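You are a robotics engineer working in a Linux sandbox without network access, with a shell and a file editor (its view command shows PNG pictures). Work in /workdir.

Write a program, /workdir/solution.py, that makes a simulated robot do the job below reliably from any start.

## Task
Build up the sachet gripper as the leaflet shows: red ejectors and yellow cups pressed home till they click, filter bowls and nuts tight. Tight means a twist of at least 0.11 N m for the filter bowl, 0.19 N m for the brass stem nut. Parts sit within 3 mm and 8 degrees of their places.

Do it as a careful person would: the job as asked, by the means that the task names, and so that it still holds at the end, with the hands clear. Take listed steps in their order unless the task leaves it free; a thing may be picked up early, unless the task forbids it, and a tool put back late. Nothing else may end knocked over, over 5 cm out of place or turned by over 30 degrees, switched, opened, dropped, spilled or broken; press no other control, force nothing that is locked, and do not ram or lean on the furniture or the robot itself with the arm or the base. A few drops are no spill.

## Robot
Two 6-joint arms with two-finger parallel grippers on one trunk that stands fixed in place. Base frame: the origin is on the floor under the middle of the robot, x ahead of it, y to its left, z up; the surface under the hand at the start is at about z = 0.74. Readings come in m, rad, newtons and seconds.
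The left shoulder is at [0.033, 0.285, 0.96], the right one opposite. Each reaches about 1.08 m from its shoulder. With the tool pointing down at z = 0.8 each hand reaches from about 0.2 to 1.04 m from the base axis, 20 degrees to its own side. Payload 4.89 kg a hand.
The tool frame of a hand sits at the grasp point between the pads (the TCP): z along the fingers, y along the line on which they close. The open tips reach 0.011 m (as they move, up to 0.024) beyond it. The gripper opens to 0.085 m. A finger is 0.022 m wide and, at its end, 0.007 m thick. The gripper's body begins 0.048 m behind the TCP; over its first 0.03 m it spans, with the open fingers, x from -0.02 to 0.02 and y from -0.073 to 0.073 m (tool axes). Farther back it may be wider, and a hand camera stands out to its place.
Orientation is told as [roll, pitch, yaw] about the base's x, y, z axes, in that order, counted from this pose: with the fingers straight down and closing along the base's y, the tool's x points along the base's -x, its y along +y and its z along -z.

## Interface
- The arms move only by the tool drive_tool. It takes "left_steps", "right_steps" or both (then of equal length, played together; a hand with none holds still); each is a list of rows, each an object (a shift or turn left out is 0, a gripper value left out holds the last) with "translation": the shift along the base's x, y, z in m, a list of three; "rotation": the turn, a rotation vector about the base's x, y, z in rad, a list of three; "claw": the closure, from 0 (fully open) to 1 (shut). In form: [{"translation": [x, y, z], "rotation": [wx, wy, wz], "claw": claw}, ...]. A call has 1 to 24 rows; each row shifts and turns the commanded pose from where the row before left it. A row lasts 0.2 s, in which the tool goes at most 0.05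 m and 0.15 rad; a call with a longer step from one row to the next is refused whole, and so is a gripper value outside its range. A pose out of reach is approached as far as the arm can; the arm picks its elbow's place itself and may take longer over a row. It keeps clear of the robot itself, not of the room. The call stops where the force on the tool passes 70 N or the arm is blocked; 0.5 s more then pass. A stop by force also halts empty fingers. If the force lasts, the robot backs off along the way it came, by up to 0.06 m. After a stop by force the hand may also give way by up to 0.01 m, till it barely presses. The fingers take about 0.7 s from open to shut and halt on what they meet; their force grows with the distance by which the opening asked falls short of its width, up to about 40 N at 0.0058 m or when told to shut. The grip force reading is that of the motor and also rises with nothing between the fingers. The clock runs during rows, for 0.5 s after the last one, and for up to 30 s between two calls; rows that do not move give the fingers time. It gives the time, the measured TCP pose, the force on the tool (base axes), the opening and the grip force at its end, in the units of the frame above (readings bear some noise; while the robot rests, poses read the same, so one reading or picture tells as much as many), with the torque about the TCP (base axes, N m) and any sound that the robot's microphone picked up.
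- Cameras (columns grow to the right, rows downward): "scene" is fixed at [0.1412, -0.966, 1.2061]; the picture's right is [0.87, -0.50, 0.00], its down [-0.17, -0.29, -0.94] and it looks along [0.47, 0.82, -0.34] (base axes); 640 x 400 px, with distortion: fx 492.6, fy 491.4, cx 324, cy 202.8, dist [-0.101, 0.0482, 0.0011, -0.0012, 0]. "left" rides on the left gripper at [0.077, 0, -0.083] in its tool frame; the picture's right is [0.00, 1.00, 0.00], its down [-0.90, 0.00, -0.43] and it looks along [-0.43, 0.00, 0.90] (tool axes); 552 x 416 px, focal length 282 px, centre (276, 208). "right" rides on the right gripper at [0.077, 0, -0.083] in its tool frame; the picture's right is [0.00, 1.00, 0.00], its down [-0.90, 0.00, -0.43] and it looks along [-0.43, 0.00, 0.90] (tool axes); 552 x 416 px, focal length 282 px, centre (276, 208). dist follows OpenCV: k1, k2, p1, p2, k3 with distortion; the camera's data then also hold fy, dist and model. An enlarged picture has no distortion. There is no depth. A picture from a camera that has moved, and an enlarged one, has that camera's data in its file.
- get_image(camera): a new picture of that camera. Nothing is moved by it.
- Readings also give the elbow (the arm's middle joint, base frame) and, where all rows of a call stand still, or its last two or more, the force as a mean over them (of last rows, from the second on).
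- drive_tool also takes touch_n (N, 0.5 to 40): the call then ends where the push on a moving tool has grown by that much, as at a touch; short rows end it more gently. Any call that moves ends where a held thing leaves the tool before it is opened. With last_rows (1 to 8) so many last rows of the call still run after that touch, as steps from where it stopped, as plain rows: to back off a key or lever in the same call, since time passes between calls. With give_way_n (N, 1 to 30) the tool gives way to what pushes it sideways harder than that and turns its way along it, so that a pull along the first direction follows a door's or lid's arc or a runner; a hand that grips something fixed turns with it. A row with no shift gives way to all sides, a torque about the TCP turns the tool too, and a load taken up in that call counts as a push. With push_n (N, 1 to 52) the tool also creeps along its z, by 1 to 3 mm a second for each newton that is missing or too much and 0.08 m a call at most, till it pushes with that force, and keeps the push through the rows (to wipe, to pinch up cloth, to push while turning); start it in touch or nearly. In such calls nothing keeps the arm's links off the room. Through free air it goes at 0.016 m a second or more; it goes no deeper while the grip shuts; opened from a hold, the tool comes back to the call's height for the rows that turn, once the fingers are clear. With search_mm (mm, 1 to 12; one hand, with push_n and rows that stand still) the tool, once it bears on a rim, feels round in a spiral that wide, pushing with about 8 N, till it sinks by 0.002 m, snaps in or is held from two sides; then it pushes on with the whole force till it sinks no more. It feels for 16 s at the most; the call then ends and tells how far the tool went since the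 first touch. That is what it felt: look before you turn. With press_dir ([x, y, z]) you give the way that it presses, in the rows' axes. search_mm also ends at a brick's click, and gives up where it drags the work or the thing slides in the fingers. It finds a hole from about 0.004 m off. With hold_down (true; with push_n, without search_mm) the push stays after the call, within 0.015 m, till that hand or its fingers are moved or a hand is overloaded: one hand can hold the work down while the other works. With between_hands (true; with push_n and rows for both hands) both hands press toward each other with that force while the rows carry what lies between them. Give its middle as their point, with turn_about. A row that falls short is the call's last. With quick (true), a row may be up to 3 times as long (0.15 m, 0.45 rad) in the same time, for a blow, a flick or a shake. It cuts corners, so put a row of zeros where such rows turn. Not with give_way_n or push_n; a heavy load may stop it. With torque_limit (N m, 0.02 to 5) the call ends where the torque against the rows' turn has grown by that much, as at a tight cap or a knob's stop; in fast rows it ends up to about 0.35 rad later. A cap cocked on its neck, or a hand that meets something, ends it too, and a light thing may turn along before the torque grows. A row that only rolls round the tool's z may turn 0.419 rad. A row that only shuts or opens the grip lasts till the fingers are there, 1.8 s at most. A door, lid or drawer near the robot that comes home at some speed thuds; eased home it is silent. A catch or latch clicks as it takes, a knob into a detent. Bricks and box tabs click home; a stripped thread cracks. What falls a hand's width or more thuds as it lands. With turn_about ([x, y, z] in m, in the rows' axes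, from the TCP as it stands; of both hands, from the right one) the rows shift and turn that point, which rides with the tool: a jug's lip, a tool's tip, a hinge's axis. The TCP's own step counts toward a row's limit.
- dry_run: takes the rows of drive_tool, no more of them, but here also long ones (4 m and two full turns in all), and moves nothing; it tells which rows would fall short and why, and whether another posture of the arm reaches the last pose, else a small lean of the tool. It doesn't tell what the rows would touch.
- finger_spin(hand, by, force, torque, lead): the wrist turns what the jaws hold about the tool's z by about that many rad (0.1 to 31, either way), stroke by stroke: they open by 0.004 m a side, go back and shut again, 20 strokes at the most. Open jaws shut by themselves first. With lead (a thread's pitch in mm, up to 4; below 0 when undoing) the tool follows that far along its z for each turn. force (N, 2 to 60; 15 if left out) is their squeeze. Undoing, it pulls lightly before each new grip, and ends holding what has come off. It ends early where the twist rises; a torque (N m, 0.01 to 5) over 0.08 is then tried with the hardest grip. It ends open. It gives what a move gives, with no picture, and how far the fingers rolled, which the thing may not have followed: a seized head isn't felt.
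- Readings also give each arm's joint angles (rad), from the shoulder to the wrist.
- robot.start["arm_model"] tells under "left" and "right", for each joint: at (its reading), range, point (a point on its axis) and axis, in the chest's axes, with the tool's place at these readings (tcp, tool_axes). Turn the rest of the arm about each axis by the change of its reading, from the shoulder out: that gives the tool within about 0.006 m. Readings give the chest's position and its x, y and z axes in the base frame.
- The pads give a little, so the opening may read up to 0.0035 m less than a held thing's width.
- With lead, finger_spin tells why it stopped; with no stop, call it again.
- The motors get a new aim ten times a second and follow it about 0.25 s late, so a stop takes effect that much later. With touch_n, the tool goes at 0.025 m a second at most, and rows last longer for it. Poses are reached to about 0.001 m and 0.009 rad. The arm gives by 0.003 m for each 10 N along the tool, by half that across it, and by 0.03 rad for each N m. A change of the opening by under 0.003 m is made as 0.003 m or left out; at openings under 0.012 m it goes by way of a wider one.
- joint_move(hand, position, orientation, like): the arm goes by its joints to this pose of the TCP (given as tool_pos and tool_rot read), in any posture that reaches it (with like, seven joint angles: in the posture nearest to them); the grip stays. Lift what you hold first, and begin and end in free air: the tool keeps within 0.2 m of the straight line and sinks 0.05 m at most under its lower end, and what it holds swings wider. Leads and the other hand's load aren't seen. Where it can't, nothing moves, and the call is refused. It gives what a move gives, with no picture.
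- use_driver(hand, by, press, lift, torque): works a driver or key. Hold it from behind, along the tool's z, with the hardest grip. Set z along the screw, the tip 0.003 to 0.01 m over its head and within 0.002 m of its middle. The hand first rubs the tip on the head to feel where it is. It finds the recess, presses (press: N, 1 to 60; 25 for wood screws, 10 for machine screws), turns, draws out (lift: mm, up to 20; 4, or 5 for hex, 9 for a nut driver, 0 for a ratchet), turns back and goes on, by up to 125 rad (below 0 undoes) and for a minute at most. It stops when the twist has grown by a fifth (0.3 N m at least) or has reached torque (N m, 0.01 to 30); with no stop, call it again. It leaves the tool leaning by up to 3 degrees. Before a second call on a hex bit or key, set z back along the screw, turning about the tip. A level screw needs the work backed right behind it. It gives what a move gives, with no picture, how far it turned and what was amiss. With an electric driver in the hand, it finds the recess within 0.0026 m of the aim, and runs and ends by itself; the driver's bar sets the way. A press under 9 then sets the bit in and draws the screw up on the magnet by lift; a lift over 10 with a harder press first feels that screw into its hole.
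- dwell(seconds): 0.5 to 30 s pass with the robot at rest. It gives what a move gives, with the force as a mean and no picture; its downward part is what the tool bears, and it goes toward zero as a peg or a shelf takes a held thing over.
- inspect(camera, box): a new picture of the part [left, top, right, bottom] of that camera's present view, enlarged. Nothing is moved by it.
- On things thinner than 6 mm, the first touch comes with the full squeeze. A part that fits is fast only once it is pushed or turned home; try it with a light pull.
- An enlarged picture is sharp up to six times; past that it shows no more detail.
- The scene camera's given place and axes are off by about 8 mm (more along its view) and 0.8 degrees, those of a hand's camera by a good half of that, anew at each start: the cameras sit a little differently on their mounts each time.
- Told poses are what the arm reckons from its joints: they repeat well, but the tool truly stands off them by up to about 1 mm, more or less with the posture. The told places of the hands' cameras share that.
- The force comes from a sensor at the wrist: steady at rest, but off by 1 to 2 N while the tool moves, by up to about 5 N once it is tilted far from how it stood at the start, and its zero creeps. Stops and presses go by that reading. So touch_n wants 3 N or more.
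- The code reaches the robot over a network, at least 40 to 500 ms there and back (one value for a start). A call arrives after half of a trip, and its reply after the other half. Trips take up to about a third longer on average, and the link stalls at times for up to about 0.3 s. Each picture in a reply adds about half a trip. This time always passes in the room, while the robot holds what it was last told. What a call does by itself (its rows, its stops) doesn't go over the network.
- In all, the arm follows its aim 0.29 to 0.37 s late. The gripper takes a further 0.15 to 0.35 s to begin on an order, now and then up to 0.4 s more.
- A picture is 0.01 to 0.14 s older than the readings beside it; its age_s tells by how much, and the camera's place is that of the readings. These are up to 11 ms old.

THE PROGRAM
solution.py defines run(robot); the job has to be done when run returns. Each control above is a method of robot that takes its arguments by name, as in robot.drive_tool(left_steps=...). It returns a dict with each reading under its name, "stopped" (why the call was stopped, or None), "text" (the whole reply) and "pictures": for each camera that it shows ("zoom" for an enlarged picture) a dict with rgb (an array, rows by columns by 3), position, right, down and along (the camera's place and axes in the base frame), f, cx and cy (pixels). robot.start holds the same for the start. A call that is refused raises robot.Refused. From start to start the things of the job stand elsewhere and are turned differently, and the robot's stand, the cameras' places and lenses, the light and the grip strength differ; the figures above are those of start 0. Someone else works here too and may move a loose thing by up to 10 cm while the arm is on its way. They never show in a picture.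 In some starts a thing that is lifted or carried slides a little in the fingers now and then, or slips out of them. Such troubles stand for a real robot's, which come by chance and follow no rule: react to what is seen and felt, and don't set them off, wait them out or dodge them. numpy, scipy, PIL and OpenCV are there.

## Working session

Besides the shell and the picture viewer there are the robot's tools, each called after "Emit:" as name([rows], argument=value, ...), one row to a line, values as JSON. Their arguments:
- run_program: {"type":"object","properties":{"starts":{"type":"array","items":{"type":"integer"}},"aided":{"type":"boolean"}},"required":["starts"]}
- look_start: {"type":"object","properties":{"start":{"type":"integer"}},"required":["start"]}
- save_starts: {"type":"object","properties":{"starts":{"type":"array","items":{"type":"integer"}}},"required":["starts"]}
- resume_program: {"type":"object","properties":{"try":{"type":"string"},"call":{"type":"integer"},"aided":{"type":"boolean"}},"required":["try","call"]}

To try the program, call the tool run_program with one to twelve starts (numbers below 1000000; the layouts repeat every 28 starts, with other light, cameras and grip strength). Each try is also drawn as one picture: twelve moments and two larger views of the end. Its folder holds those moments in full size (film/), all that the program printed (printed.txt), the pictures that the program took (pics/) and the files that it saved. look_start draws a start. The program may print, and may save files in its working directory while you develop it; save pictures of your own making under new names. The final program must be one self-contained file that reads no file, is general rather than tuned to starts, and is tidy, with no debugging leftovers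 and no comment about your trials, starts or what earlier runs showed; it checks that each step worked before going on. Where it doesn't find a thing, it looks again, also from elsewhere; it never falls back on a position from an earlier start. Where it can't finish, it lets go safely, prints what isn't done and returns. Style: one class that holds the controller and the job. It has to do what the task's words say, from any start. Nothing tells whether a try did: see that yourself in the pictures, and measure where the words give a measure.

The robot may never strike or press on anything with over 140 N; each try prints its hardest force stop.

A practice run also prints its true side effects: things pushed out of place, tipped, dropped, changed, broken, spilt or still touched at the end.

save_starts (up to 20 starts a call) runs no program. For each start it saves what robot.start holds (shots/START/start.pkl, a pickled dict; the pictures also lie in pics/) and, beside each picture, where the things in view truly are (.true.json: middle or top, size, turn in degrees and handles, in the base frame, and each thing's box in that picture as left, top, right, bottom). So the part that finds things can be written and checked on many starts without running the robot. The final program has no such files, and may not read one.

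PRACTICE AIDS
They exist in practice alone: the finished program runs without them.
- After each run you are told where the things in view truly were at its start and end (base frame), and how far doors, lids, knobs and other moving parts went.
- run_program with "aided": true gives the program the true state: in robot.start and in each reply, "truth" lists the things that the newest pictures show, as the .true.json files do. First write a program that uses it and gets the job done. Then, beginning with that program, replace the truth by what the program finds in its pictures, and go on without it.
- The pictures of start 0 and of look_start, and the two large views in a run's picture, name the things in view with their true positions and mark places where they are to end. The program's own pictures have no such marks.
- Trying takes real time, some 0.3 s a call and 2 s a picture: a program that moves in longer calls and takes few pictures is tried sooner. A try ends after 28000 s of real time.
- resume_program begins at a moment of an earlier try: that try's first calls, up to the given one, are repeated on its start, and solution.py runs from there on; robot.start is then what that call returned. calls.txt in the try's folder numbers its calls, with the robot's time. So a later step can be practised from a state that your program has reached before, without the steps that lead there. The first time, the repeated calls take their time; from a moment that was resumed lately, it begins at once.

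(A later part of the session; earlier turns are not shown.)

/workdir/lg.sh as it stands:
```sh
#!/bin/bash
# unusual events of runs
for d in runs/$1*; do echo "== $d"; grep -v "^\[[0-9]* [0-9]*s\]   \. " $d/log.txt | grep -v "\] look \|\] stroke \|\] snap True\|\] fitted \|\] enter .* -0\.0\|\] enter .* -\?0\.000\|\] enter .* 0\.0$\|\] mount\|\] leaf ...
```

```bash
cd /workdir; for s in 118 122 123; do ./lg.sh 015_start$s 190 | grep -v "locate\|guesses"; done
```

```text
== runs/015_start118
[83 143s] SLIDE [-0.0008  0.     -0.0036]
[95 169s] grasp left {kind=ejector foot=[ 0.4977 -0.2774  0.74  ] doubt=False sure=1.0} {cost=4.1213 yaw=-0.0 pitch=-0.2 lean=-0.2 gap=0.034}
[101 185s] rest {kind=ejector foot=[ 0.412  -0.2761  0.74  ] doubt=False sure=0.0} -0.0 -0.2
[103 187s] DROP carry 0/2 at [ 0.4088 -0.2759  0.9284] ejector: [ 0.578 -0.115  0.797]/0 [ 0.578 -0.2    0.797]/0 [ 0.369 -0.282  0.748]/90
[103 187s] dropped 
[114 213s] examined {kind=ejector foot=[ 0.3515 -0.2827  0.748 ] doubt=False sure=1.0} [0.9993 0.0386 0.    ]
[116 220s] grasp right {kind=ejector foot=[ 0.3515 -0.2827  0.748 ] doubt=False sure=1.0} {cost=8.0002 yaw=0.0386 pitch=0.0 lean=0.0 gap=0.034}
[122 235s] rest {kind=ejector foot=[ 0.3473 -0.3068  0.748 ] doubt=False sure=0.0} 0.3927 0.0
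[134 263s] examined {kind=ejector foot=[ 0.3485 -0.3072  0.748 ] doubt=False sure=1.0} [0.9252 0.3795 0.    ]
[138 276s] grasp left {kind=ejector foot=[ 0.3485 -0.3072  0.748 ] doubt=False sure=1.0} {cost=6.1547 yaw=-2.7524 pitch=-0.58 lean=0.99 gap=0.034}
[145 294s] rest {kind=ejector foot=[ 0.3879 -0.3     0.74  ] doubt=False sure=0.0} -2.7489 0.99
[175 365s] examined {kind=ejector foot=[ 0.5329 -0.2301  0.755 ] doubt=False sure=1.0} [-0.8726 -0.4505 -0.1885]
[181 376s] examined {kind=ejector foot=[ 0.5325 -0.2301  0.7558] doubt=False sure=1.0} [-0.8604 -0.4562 -0.227 ]
[187 388s] examined {kind=ejector foot=[ 0.5326 -0.23    0.7554] doubt=False sure=1.0} [-0.8676 -0.4532 -0.2047]
[193 399s] examined {kind=ejector foot=[ 0.5327 -0.2298  0.7559] doubt=False sure=1.0} [-0.8603 -0.4564 -0.2273]
[199 410s] examined {kind=ejector foot=[ 0.5331 -0.2302  0.7546] doubt=False sure=1.0} [-0.8664 -0.4533 -0.2096]
[199 410s] FAIL rounds ejector: [ 0.578 -0.115  0.797]/0 [ 0.578 -0.2    0.797]/0 [ 0.517 -0.238  0.751]/101
[206 430s] examined {kind=filter element foot=[ 0.3816 -0.0168  0.74  ] doubt=False sure=1.0} [0. 0. 1.]
[230 478s] DROP lift 3/5 at [ 0.7125 -0.1537  0.9272] filter element: [ 0.62  -0.115  0.813]/0 [ 0.736 -0.145  0.746]/90 [ 0.381 -0.017  0.758]/0
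[230 478s] dropped 
[240 501s] examined {kind=filter element foot=[ 0.7193 -0.1511  0.746 ] doubt=False sure=1.0} [0.9474 0.3201 0.    ]
[252 529s] enter filter element 0.0093
[259 544s] grasp right {kind=filter element foot=[ 0.7193 -0.1511  0.746 ] doubt=False sure=1.0} {cost=9.103 yaw=1.8966 pitch=0.0 lean=0.0 gap=0.054}
[265 560s] rest {kind=filter element foot=[ 0.706  -0.0121  0.746 ] doubt=False sure=0.0} 1.5708 0.0
[267 563s] DROP carry 1/3 at [ 0.7234 -0.0118  0.915 ] filter element: [ 0.62  -0.115  0.813]/0 [ 0.725 -0.029  0.746]/90 [ 0.62  -0.2    0.813]/0
[267 563s] dropped 
[278 586s] examined {kind=filter element foot=[ 0.7074 -0.0307  0.746 ] doubt=False sure=1.0} [0.9961 0.0886 0.    ]
[280 593s] grasp right {kind=filter element foot=[ 0.7074 -0.0307  0.746 ] doubt=False sure=1.0} {cost=5.4556 yaw=0.0887 pitch=-0.58 lean=0.99 gap=0.03}
[287 610s] rest {kind=filter element foot=[ 0.7241 -0.036   0.776 ] doubt=False sure=0.0} -1.5708 0.99
[319 680s] DROP lift 3/5 at [ 0.469  -0.2036  0.9417] filter bowl: [ 0.478 -0.163  0.755]/90 [0.513 0.226 0.765]/0
[319 680s] dropped 
[328 699s] examined {kind=filter bowl foot=[ 0.4744 -0.1876  0.7545] doubt=False sure=1.0} [0.1192 0.9929 0.    ]
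[335 718s] SLIDE [-0.0029  0.     -0.0044]
[340 729s] enter filter bowl 0.0053
[342 748s] enter filter bowl 0.0043
[393 885s] grasp left {kind=filter bowl foot=[ 0.4744 -0.1876  0.7545] doubt=False sure=1.0} {cost=9.1868 yaw=-0.1195 pitch=0.0 lean=0.0 gap=0.068}
[399 901s] rest {kind=filter bowl foot=[ 0.412  -0.277   0.7546] doubt=False sure=0.0} 0.0 0.0
[412 933s] examined {kind=filter bowl foot=[ 0.413  -0.2768  0.7545] doubt=False sure=1.0} [-0.0021  1.      0.    ]
[415 944s] grasp right {kind=filter bowl foot=[ 0.413  -0.2768  0.7545] doubt=False sure=1.0} {cost=4.1603 yaw=-1.5687 pitch=-0.58 lean=0.99 gap=0.047}
[422 961s] rest {kind=filter bowl foot=[ 0.4121 -0.252   0.74  ] doubt=False sure=0.0} -1.5708 0.99
[479 1100s] examined {kind=spacer sleeve foot=[0.4958 0.0248 0.74  ] doubt=False sure=1.0} [0. 0. 1.]
[488 1120s] DROP lift 2/5 at [0.4957 0.0241 0.9153] spacer sleeve: [0.495 0.024 0.751]/0 [ 0.577 -0.073  0.751]/0 [ 0.751 -0.175  0.751]/0
[488 1120s] dropped 
[498 1143s] examined {kind=spacer sleeve foot=[0.4951 0.0241 0.74  ] doubt=False sure=1.0} [0. 0. 1.]
[523 1202s] enter spacer sleeve 0.0371
[530 1223s] grasp right {kind=spacer sleeve foot=[ 0.577  -0.0728  0.74  ] doubt=False sure=1.0} {cost=3.6427 yaw=-1.5708 pitch=-0.2 lean=-0.2 gap=0.038}
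[536 1239s] rest {kind=spacer sleeve foot=[ 0.4839 -0.012   0.74  ] doubt=False sure=0.0} -1.5708 -0.2
[566 1302s] DROP lift 5/5 at [ 0.4845 -0.4198  0.9076] backing plate: [ 0.485 -0.419  0.756]/0
[566 1302s] dropped 
[577 1326s] examined {kind=backing plate foot=[ 0.4851 -0.4191  0.752 ] doubt=False sure=1.0} [0. 0. 1.]
[585 1344s] dropped 
[596 1365s] examined {kind=backing plate foot=[ 0.4824 -0.4174  0.752 ] doubt=False sure=1.0} [0. 0. 1.]
[606 1385s] DROP carry 2/5 at [ 0.5366 -0.1996  0.9077] backing plate: [ 0.45  -0.268  0.744]/180
[606 1385s] dropped 
[617 1408s] examined {kind=backing plate foot=[ 0.4502 -0.2688  0.74  ] doubt=False sure=1.0} [0. 0. 1.]
[629 1435s] enter backing plate 0.007
[679 1586s] SLIDE [ 0.0007  0.     -0.0009]
[720 1702s] DROP lift 1/5 at [ 0.6522 -0.3414  0.8848] stem nut: [ 0.536 -0.115  0.832]/0 [ 0.536 -0.2    0.832]/0
[720 1702s] dropped 
[731 1726s] examined {kind=stem nut foot=[ 0.6466 -0.342   0.74  ] doubt=False sure=1.0} [0. 0. 1.]
[741 1749s] DROP carry 2/3 at [ 0.5362 -0.2851  0.914 ] stem nut: [ 0.536 -0.115  0.832]/0 [ 0.536 -0.2    0.832]/0
[741 1749s] dropped 
[754 1776s] examined {kind=stem nut foot=[ 0.5486 -0.2827  0.808 ] doubt=False sure=1.0} [0.9975 0.0705 0.    ]
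[760 1790s] examined {kind=stem nut foot=[ 0.549  -0.2828  0.808 ] doubt=False sure=1.0} [0.9967 0.0813 0.    ]
[766 1803s] examined {kind=stem nut foot=[ 0.5486 -0.2825  0.808 ] doubt=False sure=1.0} [0.9993 0.037  0.    ]
[772 1817s] examined {kind=stem nut foot=[ 0.5488 -0.282   0.808 ] doubt=False sure=1.0} [0.9998 0.0189 0.    ]
[778 1831s] examined {kind=stem nut foot=[ 0.5489 -0.283   0.808 ] doubt=False sure=1.0} [0.9962 0.0873 0.    ]
[784 1844s] examined {kind=stem nut foot=[ 0.549  -0.2828  0.808 ] doubt=False sure=1.0} [0.9976 0.0692 0.    ]
[790 1857s] examined {kind=stem nut foot=[ 0.5489 -0.2829  0.808 ] doubt=False sure=1.0} [0.997  0.0777 0.    ]
[790 1857s] FAIL rounds stem nut: [ 0.536 -0.115  0.832]/0 [ 0.536 -0.2    0.832]/0
[798 1881s] SLIDE [-0.0028  0.     -0.0025]
[804 1892s] enter cup 0.0034
[852 1997s] real 2805
== runs/015_start122
[90 137s] enter ejector 0.0027
[100 156s] grasp left {kind=ejector foot=[0.6453 0.0233 0.74  ] doubt=False sure=1.0} {cost=3.9408 yaw=-1.9199 pitch=-0.2 lean=-0.2 gap=0.034}
[106 169s] rest {kind=ejector foot=[ 0.7241 -0.012   0.74  ] doubt=False sure=0.0} -1.9635 -0.2
[142 238s] enter filter element 0.0093
[156 264s] DROP lift 3/5 at [0.7231 0.1849 0.9276] filter element: [0.73  0.302 0.758]/0 [0.718 0.184 0.746]/90 [ 0.62  -0.185  0.813]/0
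[156 264s] dropped 
[166 284s] examined {kind=filter element foot=[0.7006 0.1869 0.7472] doubt=False sure=1.0} [ 0.9931 -0.1176  0.    ]
[178 308s] enter filter element 0.0091
[185 323s] grasp left {kind=filter element foot=[0.7006 0.1869 0.7472] doubt=False sure=1.0} {cost=5.1358 yaw=-0.1179 pitch=-0.58 lean=0.99 gap=0.03}
[192 339s] rest {kind=filter element foot=[0.676 0.252 0.776] doubt=False sure=0.0} 0.3927 0.99
[195 343s] DROP carry 2/4 at [0.6969 0.2611 0.9282] filter element: [ 0.62  -0.015  0.813]/0 [0.703 0.249 0.746]/90 [ 0.62  -0.185  0.813]/0
[195 343s] dropped 
[205 361s] examined {kind=filter element foot=[0.6859 0.2479 0.747 ] doubt=False sure=1.0} [0.9963 0.0854 0.    ]
[207 367s] grasp left {kind=filter element foot=[0.6859 0.2479 0.747 ] doubt=False sure=1.0} {cost=5.1164 yaw=0.0855 pitch=-0.58 lean=0.99 gap=0.03}
[214 382s] rest {kind=filter element foot=[0.724 0.18  0.776] doubt=False sure=0.0} 0.7854 0.99
[248 445s] DROP descent 0/2 at [ 0.6202 -0.1848  0.8931] filter bowl: [0.454 0.228 0.765]/0 [0.481 0.133 0.765]/0
[248 445s] dropped 
[260 472s] examined {kind=filter bowl foot=[ 0.6198 -0.1859  0.7996] doubt=False sure=1.0} [0. 0. 1.]
[277 499s] examined {kind=filter bowl foot=[ 0.6198 -0.1862  0.7994] doubt=False sure=1.0} [0. 0. 1.]
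[294 526s] examined {kind=filter bowl foot=[ 0.62   -0.1861  0.7996] doubt=False sure=1.0} [0. 0. 1.]
[311 553s] examined {kind=filter bowl foot=[ 0.6199 -0.1862  0.7994] doubt=False sure=1.0} [0. 0. 1.]
[328 580s] examined {kind=filter bowl foot=[ 0.6199 -0.1862  0.7996] doubt=False sure=1.0} [0. 0. 1.]
[335 593s] SLIDE [-0.0021  0.     -0.0016]
[345 607s] examined {kind=filter bowl foot=[ 0.6199 -0.1861  0.7998] doubt=False sure=1.0} [0. 0. 1.]
[362 633s] examined {kind=filter bowl foot=[ 0.6199 -0.1862  0.7996] doubt=False sure=1.0} [0. 0. 1.]
[372 649s] FAIL rounds filter bowl: [0.454 0.228 0.765]/0 [0.481 0.133 0.765]/0 [ 0.62  -0.185  0.826]/0
[396 706s] SLIDE [-0.0021  0.     -0.0049]
[400 712s] enter spacer sleeve 0.0638
[402 720s] enter spacer sleeve 0.0047
[407 727s] grasp left {kind=spacer sleeve foot=[0.5042 0.0232 0.74  ] doubt=False sure=1.0} {cost=3.6405 yaw=-1.0472 pitch=-0.2 lean=-0.2 gap=0.038}
[413 742s] rest {kind=spacer sleeve foot=[0.436 0.012 0.74 ] doubt=False sure=0.0} -1.1781 -0.2
[428 770s] DROP lift 0/5 at [0.435  0.0122 0.8569] spacer sleeve: [0.435 0.011 0.751]/0 [ 0.536 -0.185  0.806]/0 [ 0.537 -0.1    0.806]/0
[428 770s] dropped 
[439 790s] examined {kind=spacer sleeve foot=[0.4355 0.0114 0.74  ] doubt=False sure=1.0} [0. 0. 1.]
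[449 808s] DROP carry 1/3 at [ 0.537  -0.0143  0.9147] spacer sleeve: [ 0.508 -0.006  0.751]/0 [ 0.536 -0.185  0.806]/0 [ 0.537 -0.1    0.806]/0
[449 808s] dropped 
[460 826s] examined {kind=spacer sleeve foot=[ 0.5082 -0.0052  0.74  ] doubt=False sure=1.0} [0. 0. 1.]
[462 834s] grasp left {kind=spacer sleeve foot=[ 0.5082 -0.0052  0.74  ] doubt=False sure=1.0} {cost=4.355 yaw=0.0 pitch=-0.58 lean=-0.58 gap=0.038}
[470 852s] rest {kind=spacer sleeve foot=[ 0.4359 -0.012   0.7401] doubt=False sure=0.0} -0.0 -0.58
[504 917s] DROP carry 5/5 at [ 0.5361 -0.1     0.9083] backing plate: [ 0.536 -0.1    0.821]/0
[504 917s] dropped 
[515 936s] examined {kind=backing plate foot=[ 0.5364 -0.0993  0.8171] doubt=False sure=1.0} [0. 0. 1.]
[527 963s] DROP carry 6/7 at [ 0.5366 -0.1008  0.9135] stem nut: [ 0.536 -0.1    0.841]/0 [ 0.467 -0.101  0.747]/0 [ 0.717 -0.479  0.747]/0
[527 963s] dropped 
[544 993s] examined {kind=stem nut foot=[ 0.5362 -0.1009  0.8329] doubt=False sure=1.0} [0. 0. 1.]
[561 1019s] examined {kind=stem nut foot=[ 0.5362 -0.101   0.8331] doubt=False sure=1.0} [0. 0. 1.]
[578 1044s] examined {kind=stem nut foot=[ 0.5362 -0.101   0.833 ] doubt=False sure=1.0} [0. 0. 1.]
[595 1070s] examined {kind=stem nut foot=[ 0.5361 -0.1008  0.833 ] doubt=False sure=1.0} [0. 0. 1.]
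[612 1096s] examined {kind=stem nut foot=[ 0.5362 -0.101   0.8331] doubt=False sure=1.0} [0. 0. 1.]
[629 1122s] examined {kind=stem nut foot=[ 0.5363 -0.1008  0.8329] doubt=False sure=1.0} [0. 0. 1.]
[781 1486s] grasp right {kind=cup foot=[ 0.6565 -0.1895  0.74  ] doubt=False sure=0.9286} {cost=4.6343 yaw=2.7925 pitch=-0.4 lean=-0.4 gap=0.046}
[787 1502s] rest {kind=cup foot=[ 0.676 -0.276  0.74 ] doubt=False sure=0.0} 2.3562 -0.4
[813 1554s] real 2135
== runs/015_start123
[124 240s] DROP carry 4/4 at [ 0.769  -0.0145  0.9269] filter element: [0.614 0.005 0.758]/0 [ 0.747 -0.016  0.75 ]/105 [ 0.533 -0.09   0.758]/0
[124 240s] dropped 
[146 291s] examined {kind=filter element foot=[ 0.7756 -0.2031  0.7955] doubt=False sure=1.0} [-0.9995  0.0306  0.    ]
[168 339s] SLIDE [ 0.0017  0.     -0.0024]
[173 350s] enter filter element 0.0114
[175 354s] enter filter element 0.002
[199 404s] examined {kind=filter element foot=[ 0.7409 -0.2023  0.7953] doubt=False sure=1.0} [ 0.9999 -0.0118  0.    ]
[205 417s] examined {kind=filter element foot=[ 0.7584 -0.2037  0.7915] doubt=False sure=1.0} [-0.7629  0.3297  0.5561]
[207 422s] grasp right {kind=filter element foot=[ 0.7584 -0.2037  0.7915] doubt=False sure=1.0} {cost=13.3554 yaw=-0.4079 pitch=-0.58 lean=0.4011 gap=0.021}
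[223 454s] examined {kind=filter element foot=[ 0.7665 -0.2021  0.7952] doubt=False sure=1.0} [-0.9999  0.0171  0.    ]
[235 479s] examined {kind=filter element foot=[ 0.7586 -0.2052  0.7897] doubt=False sure=1.0} [-0.7303  0.3961  0.5566]
[237 483s] grasp right {kind=filter element foot=[ 0.7586 -0.2052  0.7897] doubt=False sure=1.0} {cost=16.6931 yaw=2.6446 pitch=0.2 lean=0.7903 gap=0.03}
[251 509s] examined {kind=filter element foot=[ 0.7589 -0.2046  0.7906] doubt=False sure=1.0} [-0.758   0.34    0.5566]
[254 521s] grasp right {kind=filter element foot=[ 0.7589 -0.2046  0.7906] doubt=False sure=1.0} {cost=20.8283 yaw=2.72 pitch=0.2 lean=0.7903 gap=0.03}
[320 676s] examined {kind=filter element foot=[ 0.7581 -0.2038  0.7912] doubt=False sure=1.0} [-0.7756  0.3268  0.5401]
[320 676s] FAIL rounds filter element: [ 0.77  -0.015  0.813]/0 [ 0.77  -0.1    0.813]/0
[333 712s] enter filter bowl 0.0012
[428 969s] grasp right {kind=spacer sleeve foot=[ 0.8731 -0.0375  0.74  ] doubt=False sure=1.0} {cost=3.4003 yaw=2.618 pitch=0.2 lean=0.2 gap=0.038}
[434 985s] rest {kind=spacer sleeve foot=[ 0.8681 -0.06    0.74  ] doubt=False sure=0.0} 2.7489 0.2
[451 1025s] enter spacer sleeve 0.0383
[458 1040s] grasp right {kind=spacer sleeve foot=[ 0.6556 -0.2253  0.74  ] doubt=False sure=1.0} {cost=3.6659 yaw=1.3963 pitch=-0.2 lean=-0.2 gap=0.038}
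[464 1056s] rest {kind=spacer sleeve foot=[ 0.652 -0.276  0.74 ] doubt=False sure=0.0} 1.5708 -0.2
[466 1059s] DROP carry 0/2 at [ 0.6521 -0.2872  0.9194] spacer sleeve: [ 0.686 -0.1    0.806]/0 [ 0.686 -0.015  0.806]/0 [ 0.69  -0.284  0.75 ]/90
[466 1059s] dropped 
[476 1082s] examined {kind=spacer sleeve foot=[ 0.6944 -0.2934  0.75  ] doubt=False sure=1.0} [-0.4373  0.8993  0.    ]
[478 1086s] grasp right {kind=spacer sleeve foot=[ 0.6944 -0.2934  0.75  ] doubt=False sure=1.0} {cost=4.3101 yaw=2.0234 pitch=-0.58 lean=0.99 gap=0.038}
[485 1104s] rest {kind=spacer sleeve foot=[ 0.6519 -0.3     0.7621] doubt=False sure=0.0} 0.0 0.99
[520 1184s] enter backing plate 0.0153
[573 1334s] DROP lift 0/5 at [ 0.6123 -0.4385  0.8558] stem nut: [ 0.619 -0.469  0.747]/180
[573 1334s] dropped 
[584 1357s] examined {kind=stem nut foot=[ 0.6191 -0.4688  0.754 ] doubt=False sure=1.0} [-0. -0. -1.]
[624 1475s] grasp right {kind=stem nut foot=[ 0.6191 -0.4688  0.754 ] doubt=False sure=1.0} {cost=11.1204 yaw=0.3491 pitch=0.99 lean=-0.58 gap=0.044}
[631 1495s] rest {kind=stem nut foot=[ 0.6215 -0.4467  0.753 ] doubt=False sure=0.0} 0.3927 -0.58
[647 1531s] examined {kind=stem nut foot=[ 0.6241 -0.4484  0.753 ] doubt=False sure=1.0} [0.9341 0.357  0.    ]
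[649 1536s] grasp right {kind=stem nut foot=[ 0.6241 -0.4484  0.753 ] doubt=False sure=1.0} {cost=5.1051 yaw=-2.7766 pitch=-0.58 lean=0.99 gap=0.044}
[656 1554s] rest {kind=stem nut foot=[ 0.652 -0.42   0.74 ] doubt=False sure=0.0} -2.3562 0.99
[749 1784s] DROP lift 2/5 at [ 0.8276 -0.3919  0.913 ] cup: [ 0.792 -0.4    0.754]/92
[749 1784s] dropped 
[760 1807s] examined {kind=cup foot=[ 0.8067 -0.3959  0.754 ] doubt=False sure=1.0} [-0.9842 -0.1772  0.    ]
[762 1815s] grasp right {kind=cup foot=[ 0.8067 -0.3959  0.754 ] doubt=False sure=1.0} {cost=4.2806 yaw=0.1781 pitch=-0.58 lean=0.99 gap=0.046}
[769 1834s] rest {kind=cup foot=[ 0.796 -0.396  0.74 ] doubt=False sure=0.0} 1.1781 0.99
[789 1880s] DROP carry 3/7 at [ 0.7012 -0.1412  0.9123] cup: [ 0.787 -0.234  0.754]/90
[789 1880s] dropped 
[800 1899s] examined {kind=cup foot=[ 0.7797 -0.2204  0.754 ] doubt=False sure=1.0} [ 0.4977 -0.8674  0.    ]
[802 1904s] grasp right {kind=cup foot=[ 0.7797 -0.2204  0.754 ] doubt=False sure=1.0} {cost=4.2804 yaw=2.0917 pitch=-0.58 lean=0.99 gap=0.046}
[809 1923s] rest {kind=cup foot=[ 0.7481 -0.3     0.7401] doubt=False sure=0.0} -0.7854 0.99
[841 1999s] real 2658
```

```bash
cd /workdir; grep -n "force\b\|70 N\|stopped" runs/015_start117/log.txt | grep -v "touch\|torque" | cut -c1-330 | head; echo; awk -F'[][ ]' '$2>=260 && $2<=277' runs/015_start122/log.txt | cut -c1-260; echo; awk -F'[][ ]' '$2>=625 && $2<=660' runs/015_start122/log.txt | cut -c1-260
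```

```text
116:[122 248s]   . l n=5  p=[0.6784, -0.1358, 0.9305] r=[-0.004, 0.002, 3.142] F=[0.4, 0.2, -0.1] Mz=-0.01 g=0.0/31.4 heard: thud; stopped in row 5 (left hand): the held thing left the tool; the commanded pose is now the measured one
351:[352 827s]   . r n=5  p=[0.6474, -0.1667, 0.9268] r=[-0.003, 0.005, -0.759] F=[0.5, 0.2, 0.1] Mz=0.0 g=0.0/31.5 heard: thud; stopped in row 4 (right hand): the held thing left the tool; the commanded pose is now the measured one
706:[685 1650s]   . r n=4  p=[0.6347, -0.0499, 0.8682] r=[0.005, -0.003, 2.443] F=[1.5, 0.7, 0.0] Mz=0.02 g=0.0374/0.1 stops so far: 1, the hardest at 70 N; stopped in row 3 (right hand): the force on the tool passed its limit at 70 N (the readings are from after the stop); the commanded pose is now the measured one
707:[686 1652s]   . r n=0 {'seconds': 1.5} p=[0.6348, -0.0498, 0.8687] r=[0.003, -0.005, 2.443] F=[1.0, 0.4, 0.2] Mz=0.01 g=0.0254/1.6 stops so far: 1, the hardest at 70 N
710:[687 1652s]   . r n=1  p=[0.635, -0.0494, 0.869] r=[0.007, -0.001, 2.444] F=[0.7, 0.7, -0.2] Mz=-0.01 g=0.0363/0.1 stops so far: 1, the hardest at 70 N
711:[688 1656s]   . r n=1  p=[0.6343, -0.0496, 0.9143] r=[-0.003, 0.0, 2.444] F=[0.7, 0.5, -0.3] Mz=0.0 g=0.0363/0.1 stops so far: 1, the hardest at 70 N
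712:[689 1658s]   . r n=1  p=[0.6341, -0.0494, 0.9506] r=[0.004, -0.002, 2.443] F=[1.1, 0.4, -0.4] Mz=0.0 g=0.0363/0.2 stops so far: 1, the hardest at 70 N
713:[690 1659s]   . r n=19  p=[0.6345, -0.0497, 1.0296] r=[-0.005, -0.003, 0.0] F=[1.1, 0.8, -0.7] Mz=0.0 g=0.085/0.1 stops so far: 1, the hardest at 70 N
715:[692 1664s]   . r n=13  p=[0.6489, 0.0087, 0.9455] r=[0.008, -0.004, -1.63] F=[1.3, 0.0, 0.4] Mz=0.02 g=0.085/0.0 stops so far: 1, the hardest at 70 N
716:[694 1669s]   . r n=15  p=[0.5886, -0.0724, 0.9451] r=[0.0, 0.002, 0.365] F=[1.1, 0.8, 0.2] Mz=0.01 g=0.085/0.0 stops so far: 1, the hardest at 70 N

[260 472s] locate filter bowl 1.8833 0.923 -1.084
[260 472s] examined {kind=filter bowl foot=[ 0.6198 -0.1859  0.7996] doubt=False sure=1.0} [0. 0. 1.]
[261 472s]   . r n=2  p=[0.6201, -0.1855, 0.9242] r=[0.002, 0.004, 2.1] F=[-0.2, -0.8, 0.3] Mz=0.0 g=0.0851/0.1 
[262 477s] grasp right {kind=filter bowl foot=[ 0.6198 -0.1859  0.7996] doubt=False sure=1.0} {cost=0.0008 yaw=2.0944 pitch=0.0 lean=None gap=0.047}
[263 477s]   . r n=1  p=[0.6192, -0.1862, 0.9155] r=[-0.002, -0.007, 2.093] F=[-0.5, -0.6, 1.1] Mz=-0.01 g=0.0474/0.0 
[264 479s]   . r n=1 {'touch_n': 8} p=[0.6203, -0.1859, 0.885] r=[0.002, 0.002, 2.093] F=[-0.6, -0.6, 0.7] Mz=0.01 g=0.0474/0.0 
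[265 481s] look v62 {kind=filter bowl foot=[ 0.6199 -0.186   0.7996] quality=0.9806 shown=0.7275 cover=0.9382 spill=0.0} [ 0.     -0.0001  0.    ]
[266 481s]   . r n=3 {'touch_n': 6} p=[0.6203, -0.186, 0.8569] r=[-0.007, 0.004, 2.093] F=[-0.9, -0.8, 1.1] Mz=0.0 g=0.0474/0.0 
[267 483s]   . r n=1  p=[0.62, -0.1862, 0.8569] r=[-0.007, 0.004, 2.091] F=[-2.3, -1.3, 0.8] Mz=-0.02 g=0.0289/35.3 
[268 485s]   . r n=3 {'touch_n': 15} p=[0.62, -0.1862, 0.8569] r=[-0.005, 0.003, 2.091] F=[-2.3, -0.8, 0.6] Mz=-0.01 g=0.0289/35.3 stopped in row 1 (right hand): the force on the tool changed by as much as was asked; the commanded pose now lies on the row's li
[269 486s]   . r n=1  p=[0.6199, -0.1863, 0.857] r=[-0.007, 0.004, 2.091] F=[-0.6, -0.9, 0.8] Mz=-0.01 g=0.0389/0.0 
[270 488s]   . r n=2  p=[0.6199, -0.186, 0.9153] r=[0.002, 0.002, 2.091] F=[-0.7, -0.8, 0.0] Mz=-0.03 g=0.0389/0.1 
[271 489s]   . r n=1  p=[0.6198, -0.1861, 0.9447] r=[0.002, 0.002, 2.091] F=[-0.9, -0.7, -0.1] Mz=-0.03 g=0.0389/0.2 
[272 490s]   . r n=2  p=[0.6536, -0.2352, 0.9452] r=[0.002, -0.003, 2.178] F=[-0.7, -0.3, 0.3] Mz=-0.01 g=0.0847/0.1 
[274 492s]   . r n=15  p=[0.5611, -0.1966, 0.9451] r=[-0.005, -0.005, 0.173] F=[-0.1, -1.0, 0.3] Mz=-0.01 g=0.0851/0.0 
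[276 495s]   . r n=15  p=[0.6345, -0.127, 0.9454] r=[0.004, -0.002, -1.826] F=[-0.9, -0.8, 0.0] Mz=-0.01 g=0.0851/0.0 
[277 499s] locate filter bowl 1.9738 0.9259 -1.0878
[277 499s] examined {kind=filter bowl foot=[ 0.6198 -0.1862  0.7994] doubt=False sure=1.0} [0. 0. 1.]

[626 1114s]   . r n=15  p=[0.4811, -0.1228, 0.9448] r=[-0.007, 0.0, 0.353] F=[0.6, -1.2, 0.2] Mz=0.01 g=0.0851/0.0 
[628 1118s]   . r n=15  p=[0.5788, -0.1432, 0.9447] r=[0.005, -0.002, 2.354] F=[-0.2, -1.5, 0.3] Mz=0.01 g=0.0851/0.1 
[629 1122s] locate stem nut 1.1875 0.9992 -0.9967
[629 1122s] examined {kind=stem nut foot=[ 0.5363 -0.1008  0.8329] doubt=False sure=1.0} [0. 0. 1.]
[630 1122s]   . r n=2  p=[0.5357, -0.1013, 0.9251] r=[-0.002, 0.005, 2.267] F=[0.3, -1.1, 0.6] Mz=0.0 g=0.0851/0.1 
[631 1125s] grasp right {kind=stem nut foot=[ 0.5363 -0.1008  0.8329] doubt=False sure=1.0} {cost=0.0003 yaw=2.2689 pitch=0.0 lean=None gap=0.044}
[632 1125s]   . r n=1  p=[0.5368, -0.1009, 0.9153] r=[-0.002, 0.004, 2.269] F=[0.1, -1.5, 0.7] Mz=0.02 g=0.0437/0.0 
[633 1127s]   . r n=1 {'touch_n': 8} p=[0.5358, -0.1003, 0.8825] r=[-0.004, -0.005, 2.269] F=[0.4, -1.1, 0.8] Mz=0.01 g=0.0437/0.0 
[634 1129s] look v159 {kind=stem nut foot=[ 0.5353 -0.1004  0.8329] quality=0.8155 shown=0.4257 cover=0.7892 spill=0.0} [-0.001   0.0005  0.    ]
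[635 1129s]   . r n=3 {'touch_n': 6} p=[0.5361, -0.1003, 0.8619] r=[0.009, 0.0, 2.269] F=[0.2, -0.8, 0.8] Mz=0.0 g=0.0437/0.0 
[636 1131s]   . r n=1  p=[0.536, -0.1004, 0.862] r=[0.009, 0.0, 2.269] F=[0.0, -1.4, 1.1] Mz=0.01 g=0.0259/34.4 
[637 1133s]   . r n=2 {'touch_n': 15} p=[0.5359, -0.1004, 0.9141] r=[0.0, 0.003, 2.267] F=[0.5, -1.2, -0.4] Mz=-0.01 g=0.0259/34.9 
[638 1135s]   . r n=1  p=[0.5361, -0.1015, 0.9139] r=[-0.006, -0.007, 2.361] F=[0.3, -1.3, -0.3] Mz=0.0 g=0.0259/35.2 
[639 1136s]   . r n=1 {'touch_n': 5} p=[0.5362, -0.1013, 0.8892] r=[0.0, 0.001, 2.361] F=[0.1, -0.9, 0.5] Mz=0.02 g=0.0259/35.2 
[640 1138s]   . r n=7 {'touch_n': 4} p=[0.5361, -0.101, 0.8623] r=[0.0, 0.0, 2.353] F=[0.3, -1.2, 1.7] Mz=0.02 g=0.0255/34.9 stopped in row 7 (right hand): the force on the tool changed by as much as was asked; the commanded pose now lies on the row's line, as
[640 1140s] enter stem nut -0.0008
[641 1140s]   . r n=4  p=[0.536, -0.1009, 0.8622] r=[0.002, 0.0, -3.081] F=[0.2, -1.1, 0.9] Mz=0.01 g=0.0348/0.0 
[642 1142s]   . r n=2  p=[0.5369, -0.1006, 0.8633] r=[0.003, -0.002, -3.081] F=[-0.3, -1.7, 0.7] Mz=0.01 g=0.0255/8.9 
[643 1144s]   . r n=14 {'torque_limit': 0.08, 'push_n': 4} p=[0.5363, -0.1007, 0.8614] r=[-0.001, 0.0, -2.498] F=[-0.4, -1.3, 3.6] Mz=0.03 g=0.0255/8.9 
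[643 1148s] stroke 5.7 37.7
[644 1148s]   . r n=15  p=[0.5368, -0.1006, 0.8598] r=[0.003, 0.0, -3.077] F=[0.2, -1.4, 0.3] Mz=0.0 g=0.0344/0.0 
[645 1152s]   . r n=2  p=[0.5356, -0.1008, 0.8618] r=[0.003, 0.0, -3.077] F=[0.5, -1.4, 0.0] Mz=0.0 g=0.0255/9.0 
[646 1154s]   . r n=14 {'torque_limit': 0.08} p=[0.5357, -0.1011, 0.8605] r=[0.0, -0.002, -2.496] F=[0.5, -0.7, 0.8] Mz=0.02 g=0.0255/9.3 
[646 1159s] stroke 11.4 37.7
[647 1159s]   . r n=15  p=[0.5361, -0.1013, 0.8629] r=[-0.002, -0.003, -3.079] F=[0.1, -1.3, 0.3] Mz=-0.02 g=0.034/0.0 
[648 1163s]   . r n=2  p=[0.5361, -0.1009, 0.8601] r=[-0.005, 0.007, -3.081] F=[0.4, 0.3, 0.7] Mz=0.01 g=0.0252/6.4 
[649 1165s]   . r n=14 {'torque_limit': 0.08} p=[0.5361, -0.1006, 0.8591] r=[0.002, 0.003, -2.492] F=[0.0, -1.4, 0.9] Mz=0.03 g=0.0252/6.5 
[649 1170s] stroke 17.1 37.7
[650 1170s]   . r n=15  p=[0.5358, -0.1006, 0.8602] r=[0.004, 0.002, -3.082] F=[0.6, -1.0, 0.8] Mz=-0.02 g=0.034/0.0 
[651 1174s]   . r n=2  p=[0.5357, -0.1009, 0.8592] r=[-0.005, 0.0, -3.075] F=[-0.4, -1.7, 3.3] Mz=0.01 g=0.0248/5.7 
[652 1177s]   . r n=14 {'torque_limit': 0.08} p=[0.5356, -0.1009, 0.858] r=[-0.001, 0.0, -2.492] F=[0.0, -0.6, 1.0] Mz=0.02 g=0.0248/5.5 
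[652 1180s] stroke 22.8 37.7
[653 1180s]   . r n=15  p=[0.5357, -0.1007, 0.8581] r=[-0.003, 0.0, -3.082] F=[0.4, -1.2, 0.7] Mz=-0.01 g=0.0344/0.0 
[654 1184s]   . r n=2  p=[0.5368, -0.1008, 0.858] r=[-0.003, 0.0, -3.084] F=[0.4, -2.7, 1.0] Mz=-0.02 g=0.0248/6.8 
[655 1186s]   . r n=14 {'torque_limit': 0.08} p=[0.5365, -0.1005, 0.8569] r=[-0.003, 0.002, -2.497] F=[0.5, 2.3, -1.8] Mz=-0.02 g=0.0248/6.6 
[655 1191s] stroke 28.5 37.7
[656 1191s]   . r n=15  p=[0.537, -0.101, 0.8587] r=[0.003, 0.002, -3.079] F=[0.5, -1.2, 0.5] Mz=-0.03 g=0.0344/0.0 
[657 1196s]   . r n=2  p=[0.5356, -0.1011, 0.8567] r=[-0.005, 0.0, -3.078] F=[0.2, 0.1, 2.5] Mz=-0.04 g=0.0248/7.4 
[658 1197s]   . r n=14 {'torque_limit': 0.08} p=[0.5359, -0.1009, 0.8557] r=[-0.002, 0.0, -2.496] F=[0.9, -1.2, 0.7] Mz=0.02 g=0.0248/6.8 
[658 1202s] stroke 34.2 37.7
[659 1202s]   . r n=15  p=[0.5358, -0.1007, 0.8562] r=[0.0, -0.004, -3.077] F=[0.5, -1.4, 0.7] Mz=0.0 g=0.0344/0.0 
[660 1207s]   . r n=2  p=[0.5352, -0.101, 0.8552] r=[-0.002, 0.006, -3.079] F=[-0.3, -1.5, 3.4] Mz=0.01 g=0.0248/7.5 
```

```bash
cd /workdir; awk -F'[][ ]' '$2>=626 && $2<=680' runs/015_start113/log.txt | cut -c1-250
```

```text
[626 1346s]   . l n=1  p=[0.4866, 0.0347, 0.8259] r=[-0.007, 0.0, -2.618] F=[0.0, 0.1, 0.1] Mz=0.03 g=0.0292/0.0 
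[627 1347s]   . l n=2  p=[0.4873, 0.0346, 0.9152] r=[0.002, 0.0, -2.618] F=[-0.8, 0.1, -0.7] Mz=0.01 g=0.0292/0.0 
[628 1348s] fitted v145 {kind=spacer sleeve foot=[0.4863 0.0347 0.795 ] quality=0.7812 shown=1 cover=0.7623 spill=0.0} [-0.0001 -0.      0.    ]
[629 1348s]   . l n=8  p=[0.2157, -0.0162, 0.9243] r=[0.002, -0.003, -1.578] F=[-0.1, 0.3, -0.1] Mz=0.01 g=0.0852/0.0 
[630 1351s] grasp left {kind=spacer sleeve foot=[ 0.2157 -0.0168  0.75  ] doubt=False sure=1.0} {cost=4.7452 yaw=-1.5829 pitch=-0.58 lean=0.99 gap=0.038}
[631 1351s]   . l n=2  p=[0.2168, 0.0439, 0.9155] r=[0.002, 0.002, -1.59] F=[-0.8, 0.1, -0.3] Mz=0.02 g=0.0384/0.2 
[632 1353s]   . l n=5  p=[0.216, 0.0431, 0.915] r=[-0.005, -0.583, -1.576] F=[-2.3, 0.6, 0.4] Mz=0.2 g=0.0384/0.1 
[633 1355s]   . l n=2 {'touch_n': 8} p=[0.2163, 0.0446, 0.8266] r=[-0.002, -0.578, -1.578] F=[-2.2, -0.6, 0.5] Mz=0.18 g=0.0384/0.0 
[635 1360s]   . l n=7 {'touch_n': 6} p=[0.2165, 0.0138, 0.7791] r=[0.002, -0.576, -1.58] F=[-1.8, 0.3, 1.1] Mz=0.16 g=0.0384/0.1 left hand out of reach, approached as far as the arm can: row 7 (row 7: the arm would meet the robot's body; short by 0.0
[636 1363s]   . l n=1  p=[0.2165, 0.0138, 0.7792] r=[0.002, -0.576, -1.58] F=[-2.1, 0.1, 0.5] Mz=0.18 g=0.0/25.9 
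[637 1365s]   . l n=1  p=[0.2165, 0.0138, 0.7792] r=[0.002, -0.576, -1.58] F=[-2.2, 0.1, 0.6] Mz=0.19 g=0.038/0.0 
[638 1366s]   . l n=2  p=[0.2169, 0.0403, 0.8202] r=[-0.007, -0.585, -1.583] F=[-2.0, -0.4, -0.1] Mz=0.15 g=0.038/0.0 
[639 1367s]   . l n=2  p=[0.2158, 0.0399, 0.9148] r=[0.0, -0.576, -1.578] F=[-1.8, -0.1, -0.2] Mz=0.14 g=0.038/0.1 
[640 1369s]   . l n=1  p=[0.2168, 0.0401, 0.9451] r=[0.007, -0.583, -1.581] F=[-2.3, 0.3, -0.1] Mz=0.16 g=0.038/0.0 
[641 1370s]   . l n=5  p=[0.2168, 0.0397, 0.9453] r=[-0.006, -0.002, -1.581] F=[-1.2, 0.2, -0.1] Mz=0.01 g=0.038/0.1 
[642 1371s]   . l n=10  p=[0.2748, 0.0074, 0.9449] r=[0.0, 0.0, -2.92] F=[-0.6, 0.5, -0.7] Mz=0.01 g=0.0852/0.0 
[644 1374s]   . l n=15  p=[0.1782, 0.0421, 0.9448] r=[0.002, 0.0, -0.92] F=[0.2, -0.3, -0.3] Mz=0.01 g=0.0852/0.1 
[646 1378s]   . l n=15  p=[0.1879, -0.0579, 0.9453] r=[0.002, 0.006, 1.08] F=[-0.6, 0.5, 0.3] Mz=0.0 g=0.0852/0.1 
[647 1382s] locate spacer sleeve 2.834 0.9927 -0.972
[647 1382s] examined {kind=spacer sleeve foot=[ 0.2156 -0.0241  0.7488] doubt=False sure=1.0} [0.0494 0.9988 0.    ]
[648 1382s]   . l n=4  p=[0.215, -0.024, 0.924] r=[-0.003, -0.002, 1.523] F=[-0.6, -0.3, -0.6] Mz=0.01 g=0.0852/0.1 
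[649 1386s] grasp left {kind=spacer sleeve foot=[ 0.2156 -0.0241  0.7488] doubt=False sure=1.0} {cost=4.5824 yaw=1.5214 pitch=-0.58 lean=0.99 gap=0.038}
[650 1386s]   . l n=1  p=[0.2135, -0.0648, 0.9156] r=[0.003, 0.0, 1.515] F=[-0.5, 0.6, -0.5] Mz=0.02 g=0.0384/0.0 
[651 1388s]   . l n=5  p=[0.2139, -0.064, 0.9153] r=[-0.007, -0.581, 1.525] F=[1.2, 0.2, -1.4] Mz=0.13 g=0.0384/0.1 
[652 1390s]   . l n=2 {'touch_n': 8} p=[0.2141, -0.0642, 0.8264] r=[0.0, -0.58, 1.527] F=[1.6, 1.0, -1.4] Mz=0.18 g=0.0384/0.0 
[654 1395s]   . l n=7 {'touch_n': 6} p=[0.2145, -0.0376, 0.7847] r=[0.0, -0.58, 1.527] F=[1.2, 0.5, -1.2] Mz=0.12 g=0.0384/0.1 left hand out of reach, approached as far as the arm can: row 6 (row 6: the arm would meet the robot's body; short by 0.01 
[655 1398s]   . l n=1  p=[0.2144, -0.0377, 0.7848] r=[0.0, -0.579, 1.518] F=[1.2, 0.5, -1.2] Mz=0.12 g=0.0/23.2 
[656 1400s]   . l n=1  p=[0.2144, -0.0377, 0.7847] r=[0.0, -0.579, 1.518] F=[1.1, 0.5, -1.2] Mz=0.11 g=0.038/0.0 
[657 1401s]   . l n=2  p=[0.2132, -0.0603, 0.82] r=[0.0, -0.579, 1.52] F=[1.4, 1.3, -2.0] Mz=0.13 g=0.038/0.1 
[658 1402s]   . l n=2  p=[0.2137, -0.0607, 0.9155] r=[-0.002, -0.576, 1.518] F=[0.4, 0.2, -2.1] Mz=0.05 g=0.038/0.0 
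[659 1404s]   . l n=1  p=[0.2137, -0.06, 0.9443] r=[0.007, -0.585, 1.524] F=[1.5, 0.5, -1.8] Mz=0.14 g=0.038/0.0 
[660 1404s]   . l n=5  p=[0.2134, -0.0605, 0.945] r=[-0.005, -0.003, 1.52] F=[-0.6, 0.4, -0.1] Mz=0.01 g=0.038/0.2 
[661 1406s]   . l n=4  p=[0.1874, -0.0659, 0.9449] r=[0.0, 0.002, 1.073] F=[-0.3, -0.4, -0.1] Mz=0.0 g=0.0852/0.1 
[663 1408s]   . l n=15  p=[0.1802, 0.0349, 0.9443] r=[-0.002, -0.002, -0.932] F=[-0.5, -0.4, 0.0] Mz=0.01 g=0.0852/0.0 
[665 1413s]   . l n=15  p=[0.2747, -0.0009, 0.9447] r=[0.005, -0.002, -2.927] F=[-0.9, 0.0, -0.5] Mz=0.02 g=0.0852/0.0 
[666 1417s] locate spacer sleeve 2.708 0.9705 -0.9396
[666 1417s] examined {kind=spacer sleeve foot=[ 0.2154 -0.0239  0.75  ] doubt=False sure=1.0} [0.0476 0.9989 0.    ]
[667 1417s]   . l n=10  p=[0.2152, -0.024, 0.9241] r=[-0.002, 0.004, -1.616] F=[-0.4, -0.2, -0.2] Mz=0.02 g=0.0852/0.1 
[668 1422s] grasp left {kind=spacer sleeve foot=[ 0.2154 -0.0239  0.75  ] doubt=False sure=1.0} {cost=5.9331 yaw=-1.6184 pitch=0.99 lean=-0.58 gap=0.038}
[669 1422s]   . l n=2  p=[0.2114, -0.1114, 0.9152] r=[0.0, 0.0, -1.623] F=[-0.3, -0.1, -0.3] Mz=0.0 g=0.038/0.0 
[670 1424s]   . l n=8  p=[0.2116, -0.1114, 0.9154] r=[0.002, 0.533, -1.621] F=[0.3, 0.7, -2.0] Mz=0.03 g=0.038/0.1 left hand out of reach, approached as far as the arm can: row 5 (row 5: the arm would meet the other arm; short by 0.0 m and 0.087 rad)
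[671 1426s]   . l n=4  p=[0.2116, -0.1114, 0.9156] r=[0.002, 0.533, -1.621] F=[0.5, 0.5, -1.9] Mz=0.06 g=0.038/0.0 left hand out of reach, approached as far as the arm can: row 1 (row 1: the arm would meet the other arm; short by 0.0 m and 0.122 rad)
[672 1427s]   . l n=4  p=[0.2116, -0.1114, 0.9156] r=[0.002, 0.533, -1.621] F=[0.4, 0.5, -2.1] Mz=0.05 g=0.038/0.1 left hand out of reach, approached as far as the arm can: row 1 (row 1: the arm would meet the other arm; short by 0.007 m and 0.122 ra
[673 1428s]   . l n=4  p=[0.2115, -0.1112, 0.9155] r=[0.002, 0.002, -1.621] F=[-0.7, -0.9, -0.5] Mz=0.0 g=0.038/0.0 
[674 1430s]   . l n=10  p=[0.2745, -0.0007, 0.9454] r=[-0.003, 0.0, -2.929] F=[-0.5, -0.4, -0.3] Mz=0.01 g=0.0848/0.1 
[676 1432s]   . l n=15  p=[0.18, 0.0354, 0.9455] r=[0.004, -0.004, -0.925] F=[-0.6, -0.7, -0.7] Mz=0.01 g=0.0848/0.0 
[678 1436s]   . l n=15  p=[0.1872, -0.0643, 0.9456] r=[-0.007, 0.002, 1.066] F=[0.1, -0.3, -0.2] Mz=0.0 g=0.0848/0.0 
[679 1441s] locate spacer sleeve 2.7377 0.9784 -0.9571
[679 1441s] examined {kind=spacer sleeve foot=[ 0.2156 -0.0239  0.75  ] doubt=False sure=1.0} [0.0405 0.9992 0.    ]
[680 1441s]   . l n=4  p=[0.2164, -0.0244, 0.9249] r=[0.005, 0.002, 1.531] F=[-0.7, -0.6, 0.7] Mz=0.0 g=0.0848/0.0 
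```

```bash
cd /workdir; grep -H "held thing left the tool" runs/01[0-5]*/log.txt runs/00*/log.txt 2>/dev/null | sed 's/runs\///; s/\/log.txt//' | cut -c1-150,190-260 | head -60; ls runs | wc -l
```

```text
011_start1:[310 486s]   . l n=5  p=[0.5393, 0.08, 0.9151] r=[0.003, 0.0, -0.963] F=[0.4, -0.5, 0.5] Mz=0.0 g=0.0/23.5 heard: thud; stopped in row 4 (l; the commanded pose is now the measured one
012_start29:[89 116s]   . l n=5  p=[0.6645, -0.0989, 0.9279] r=[0.004, -0.004, 0.004] F=[0.1, -0.2, -0.8] Mz=-0.01 g=0.0/33.2 stopped in row 5 (left h commanded pose is now the measured one
012_start30:[67 82s]   . l n=5  p=[0.381, 0.2024, 0.9297] r=[0.002, 0.002, -0.346] F=[0.6, -0.1, -0.3] Mz=0.0 g=0.0/30.1 heard: thud; stopped in row 5ool; the commanded pose is now the measured one
012_start35:[108 136s]   . l n=4  p=[0.5276, -0.1499, 0.9299] r=[0.0, 0.002, 0.0] F=[0.6, 0.0, -0.2] Mz=0.0 g=0.0/26.3 stopped in row 4 (left hand): tded pose is now the measured one
012_start37:[452 887s]   . r n=3  p=[0.5358, -0.1643, 0.9132] r=[0.003, 0.002, 0.26] F=[-0.5, 0.2, -0.8] Mz=0.01 g=0.0/25.2 heard: thud; stopped in rohe tool; the commanded pose is now the measured one
013_start57:[143 261s]   . r n=5  p=[0.6922, -0.1432, 0.9138] r=[0.002, 0.003, 0.698] F=[0.3, 0.1, 0.8] Mz=-0.04 g=0.0/33.9 heard: thud; stopped in rohe tool; the commanded pose is now the measured one
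013_start63:[144 224s]   . r n=5  p=[0.7133, -0.1925, 0.914] r=[0.0, 0.003, 0.519] F=[1.0, 0.4, -0.2] Mz=-0.02 g=0.0/30.6 heard: thud; stopped in row  tool; the commanded pose is now the measured one
014_start97:[428 924s]   . r n=6  p=[0.5826, -0.3418, 0.8547] r=[-0.002, -0.4, 1.576] F=[0.7, 1.9, -0.5] Mz=0.0 g=0.0/22.2 stopped in row 4 (right hanommanded pose is now the measured one
014_start97:[447 963s]   . r n=6  p=[0.581, -0.3358, 0.8885] r=[-0.003, -0.199, 1.571] F=[0.8, 1.6, -0.7] Mz=-0.01 g=0.0/29.5 stopped in row 5 (right e commanded pose is now the measured one
015_start115:[595 1302s]   . r n=5  p=[0.6015, -0.2669, 0.9127] r=[0.0, 0.0, -1.573] F=[-0.9, -1.0, -2.1] Mz=0.01 g=0.0/26.7 heard: thud; stopped in rthe tool; the commanded pose is now the measured one
015_start117:[122 248s]   . l n=5  p=[0.6784, -0.1358, 0.9305] r=[-0.004, 0.002, 3.142] F=[0.4, 0.2, -0.1] Mz=-0.01 g=0.0/31.4 heard: thud; stopped in the tool; the commanded pose is now the measured one
015_start117:[352 827s]   . r n=5  p=[0.6474, -0.1667, 0.9268] r=[-0.003, 0.005, -0.759] F=[0.5, 0.2, 0.1] Mz=0.0 g=0.0/31.5 heard: thud; stopped in rthe tool; the commanded pose is now the measured one
015_start118:[585 1342s]   . r n=5  p=[0.4858, -0.4197, 0.8821] r=[-0.005, 0.0, -1.829] F=[0.3, -0.3, -0.6] Mz=0.0 g=0.0/24.3 stopped in row 5 (right e commanded pose is now the measured one
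015_start119:[585 1180s]   . l n=24  p=[0.3817, -0.1938, 0.9233] r=[0.0, 0.002, 0.311] F=[0.5, 0.4, -0.2] Mz=0.0 g=0.0/25.5 heard: thud; stopped in roe tool; the commanded pose is now the measured one
50
```

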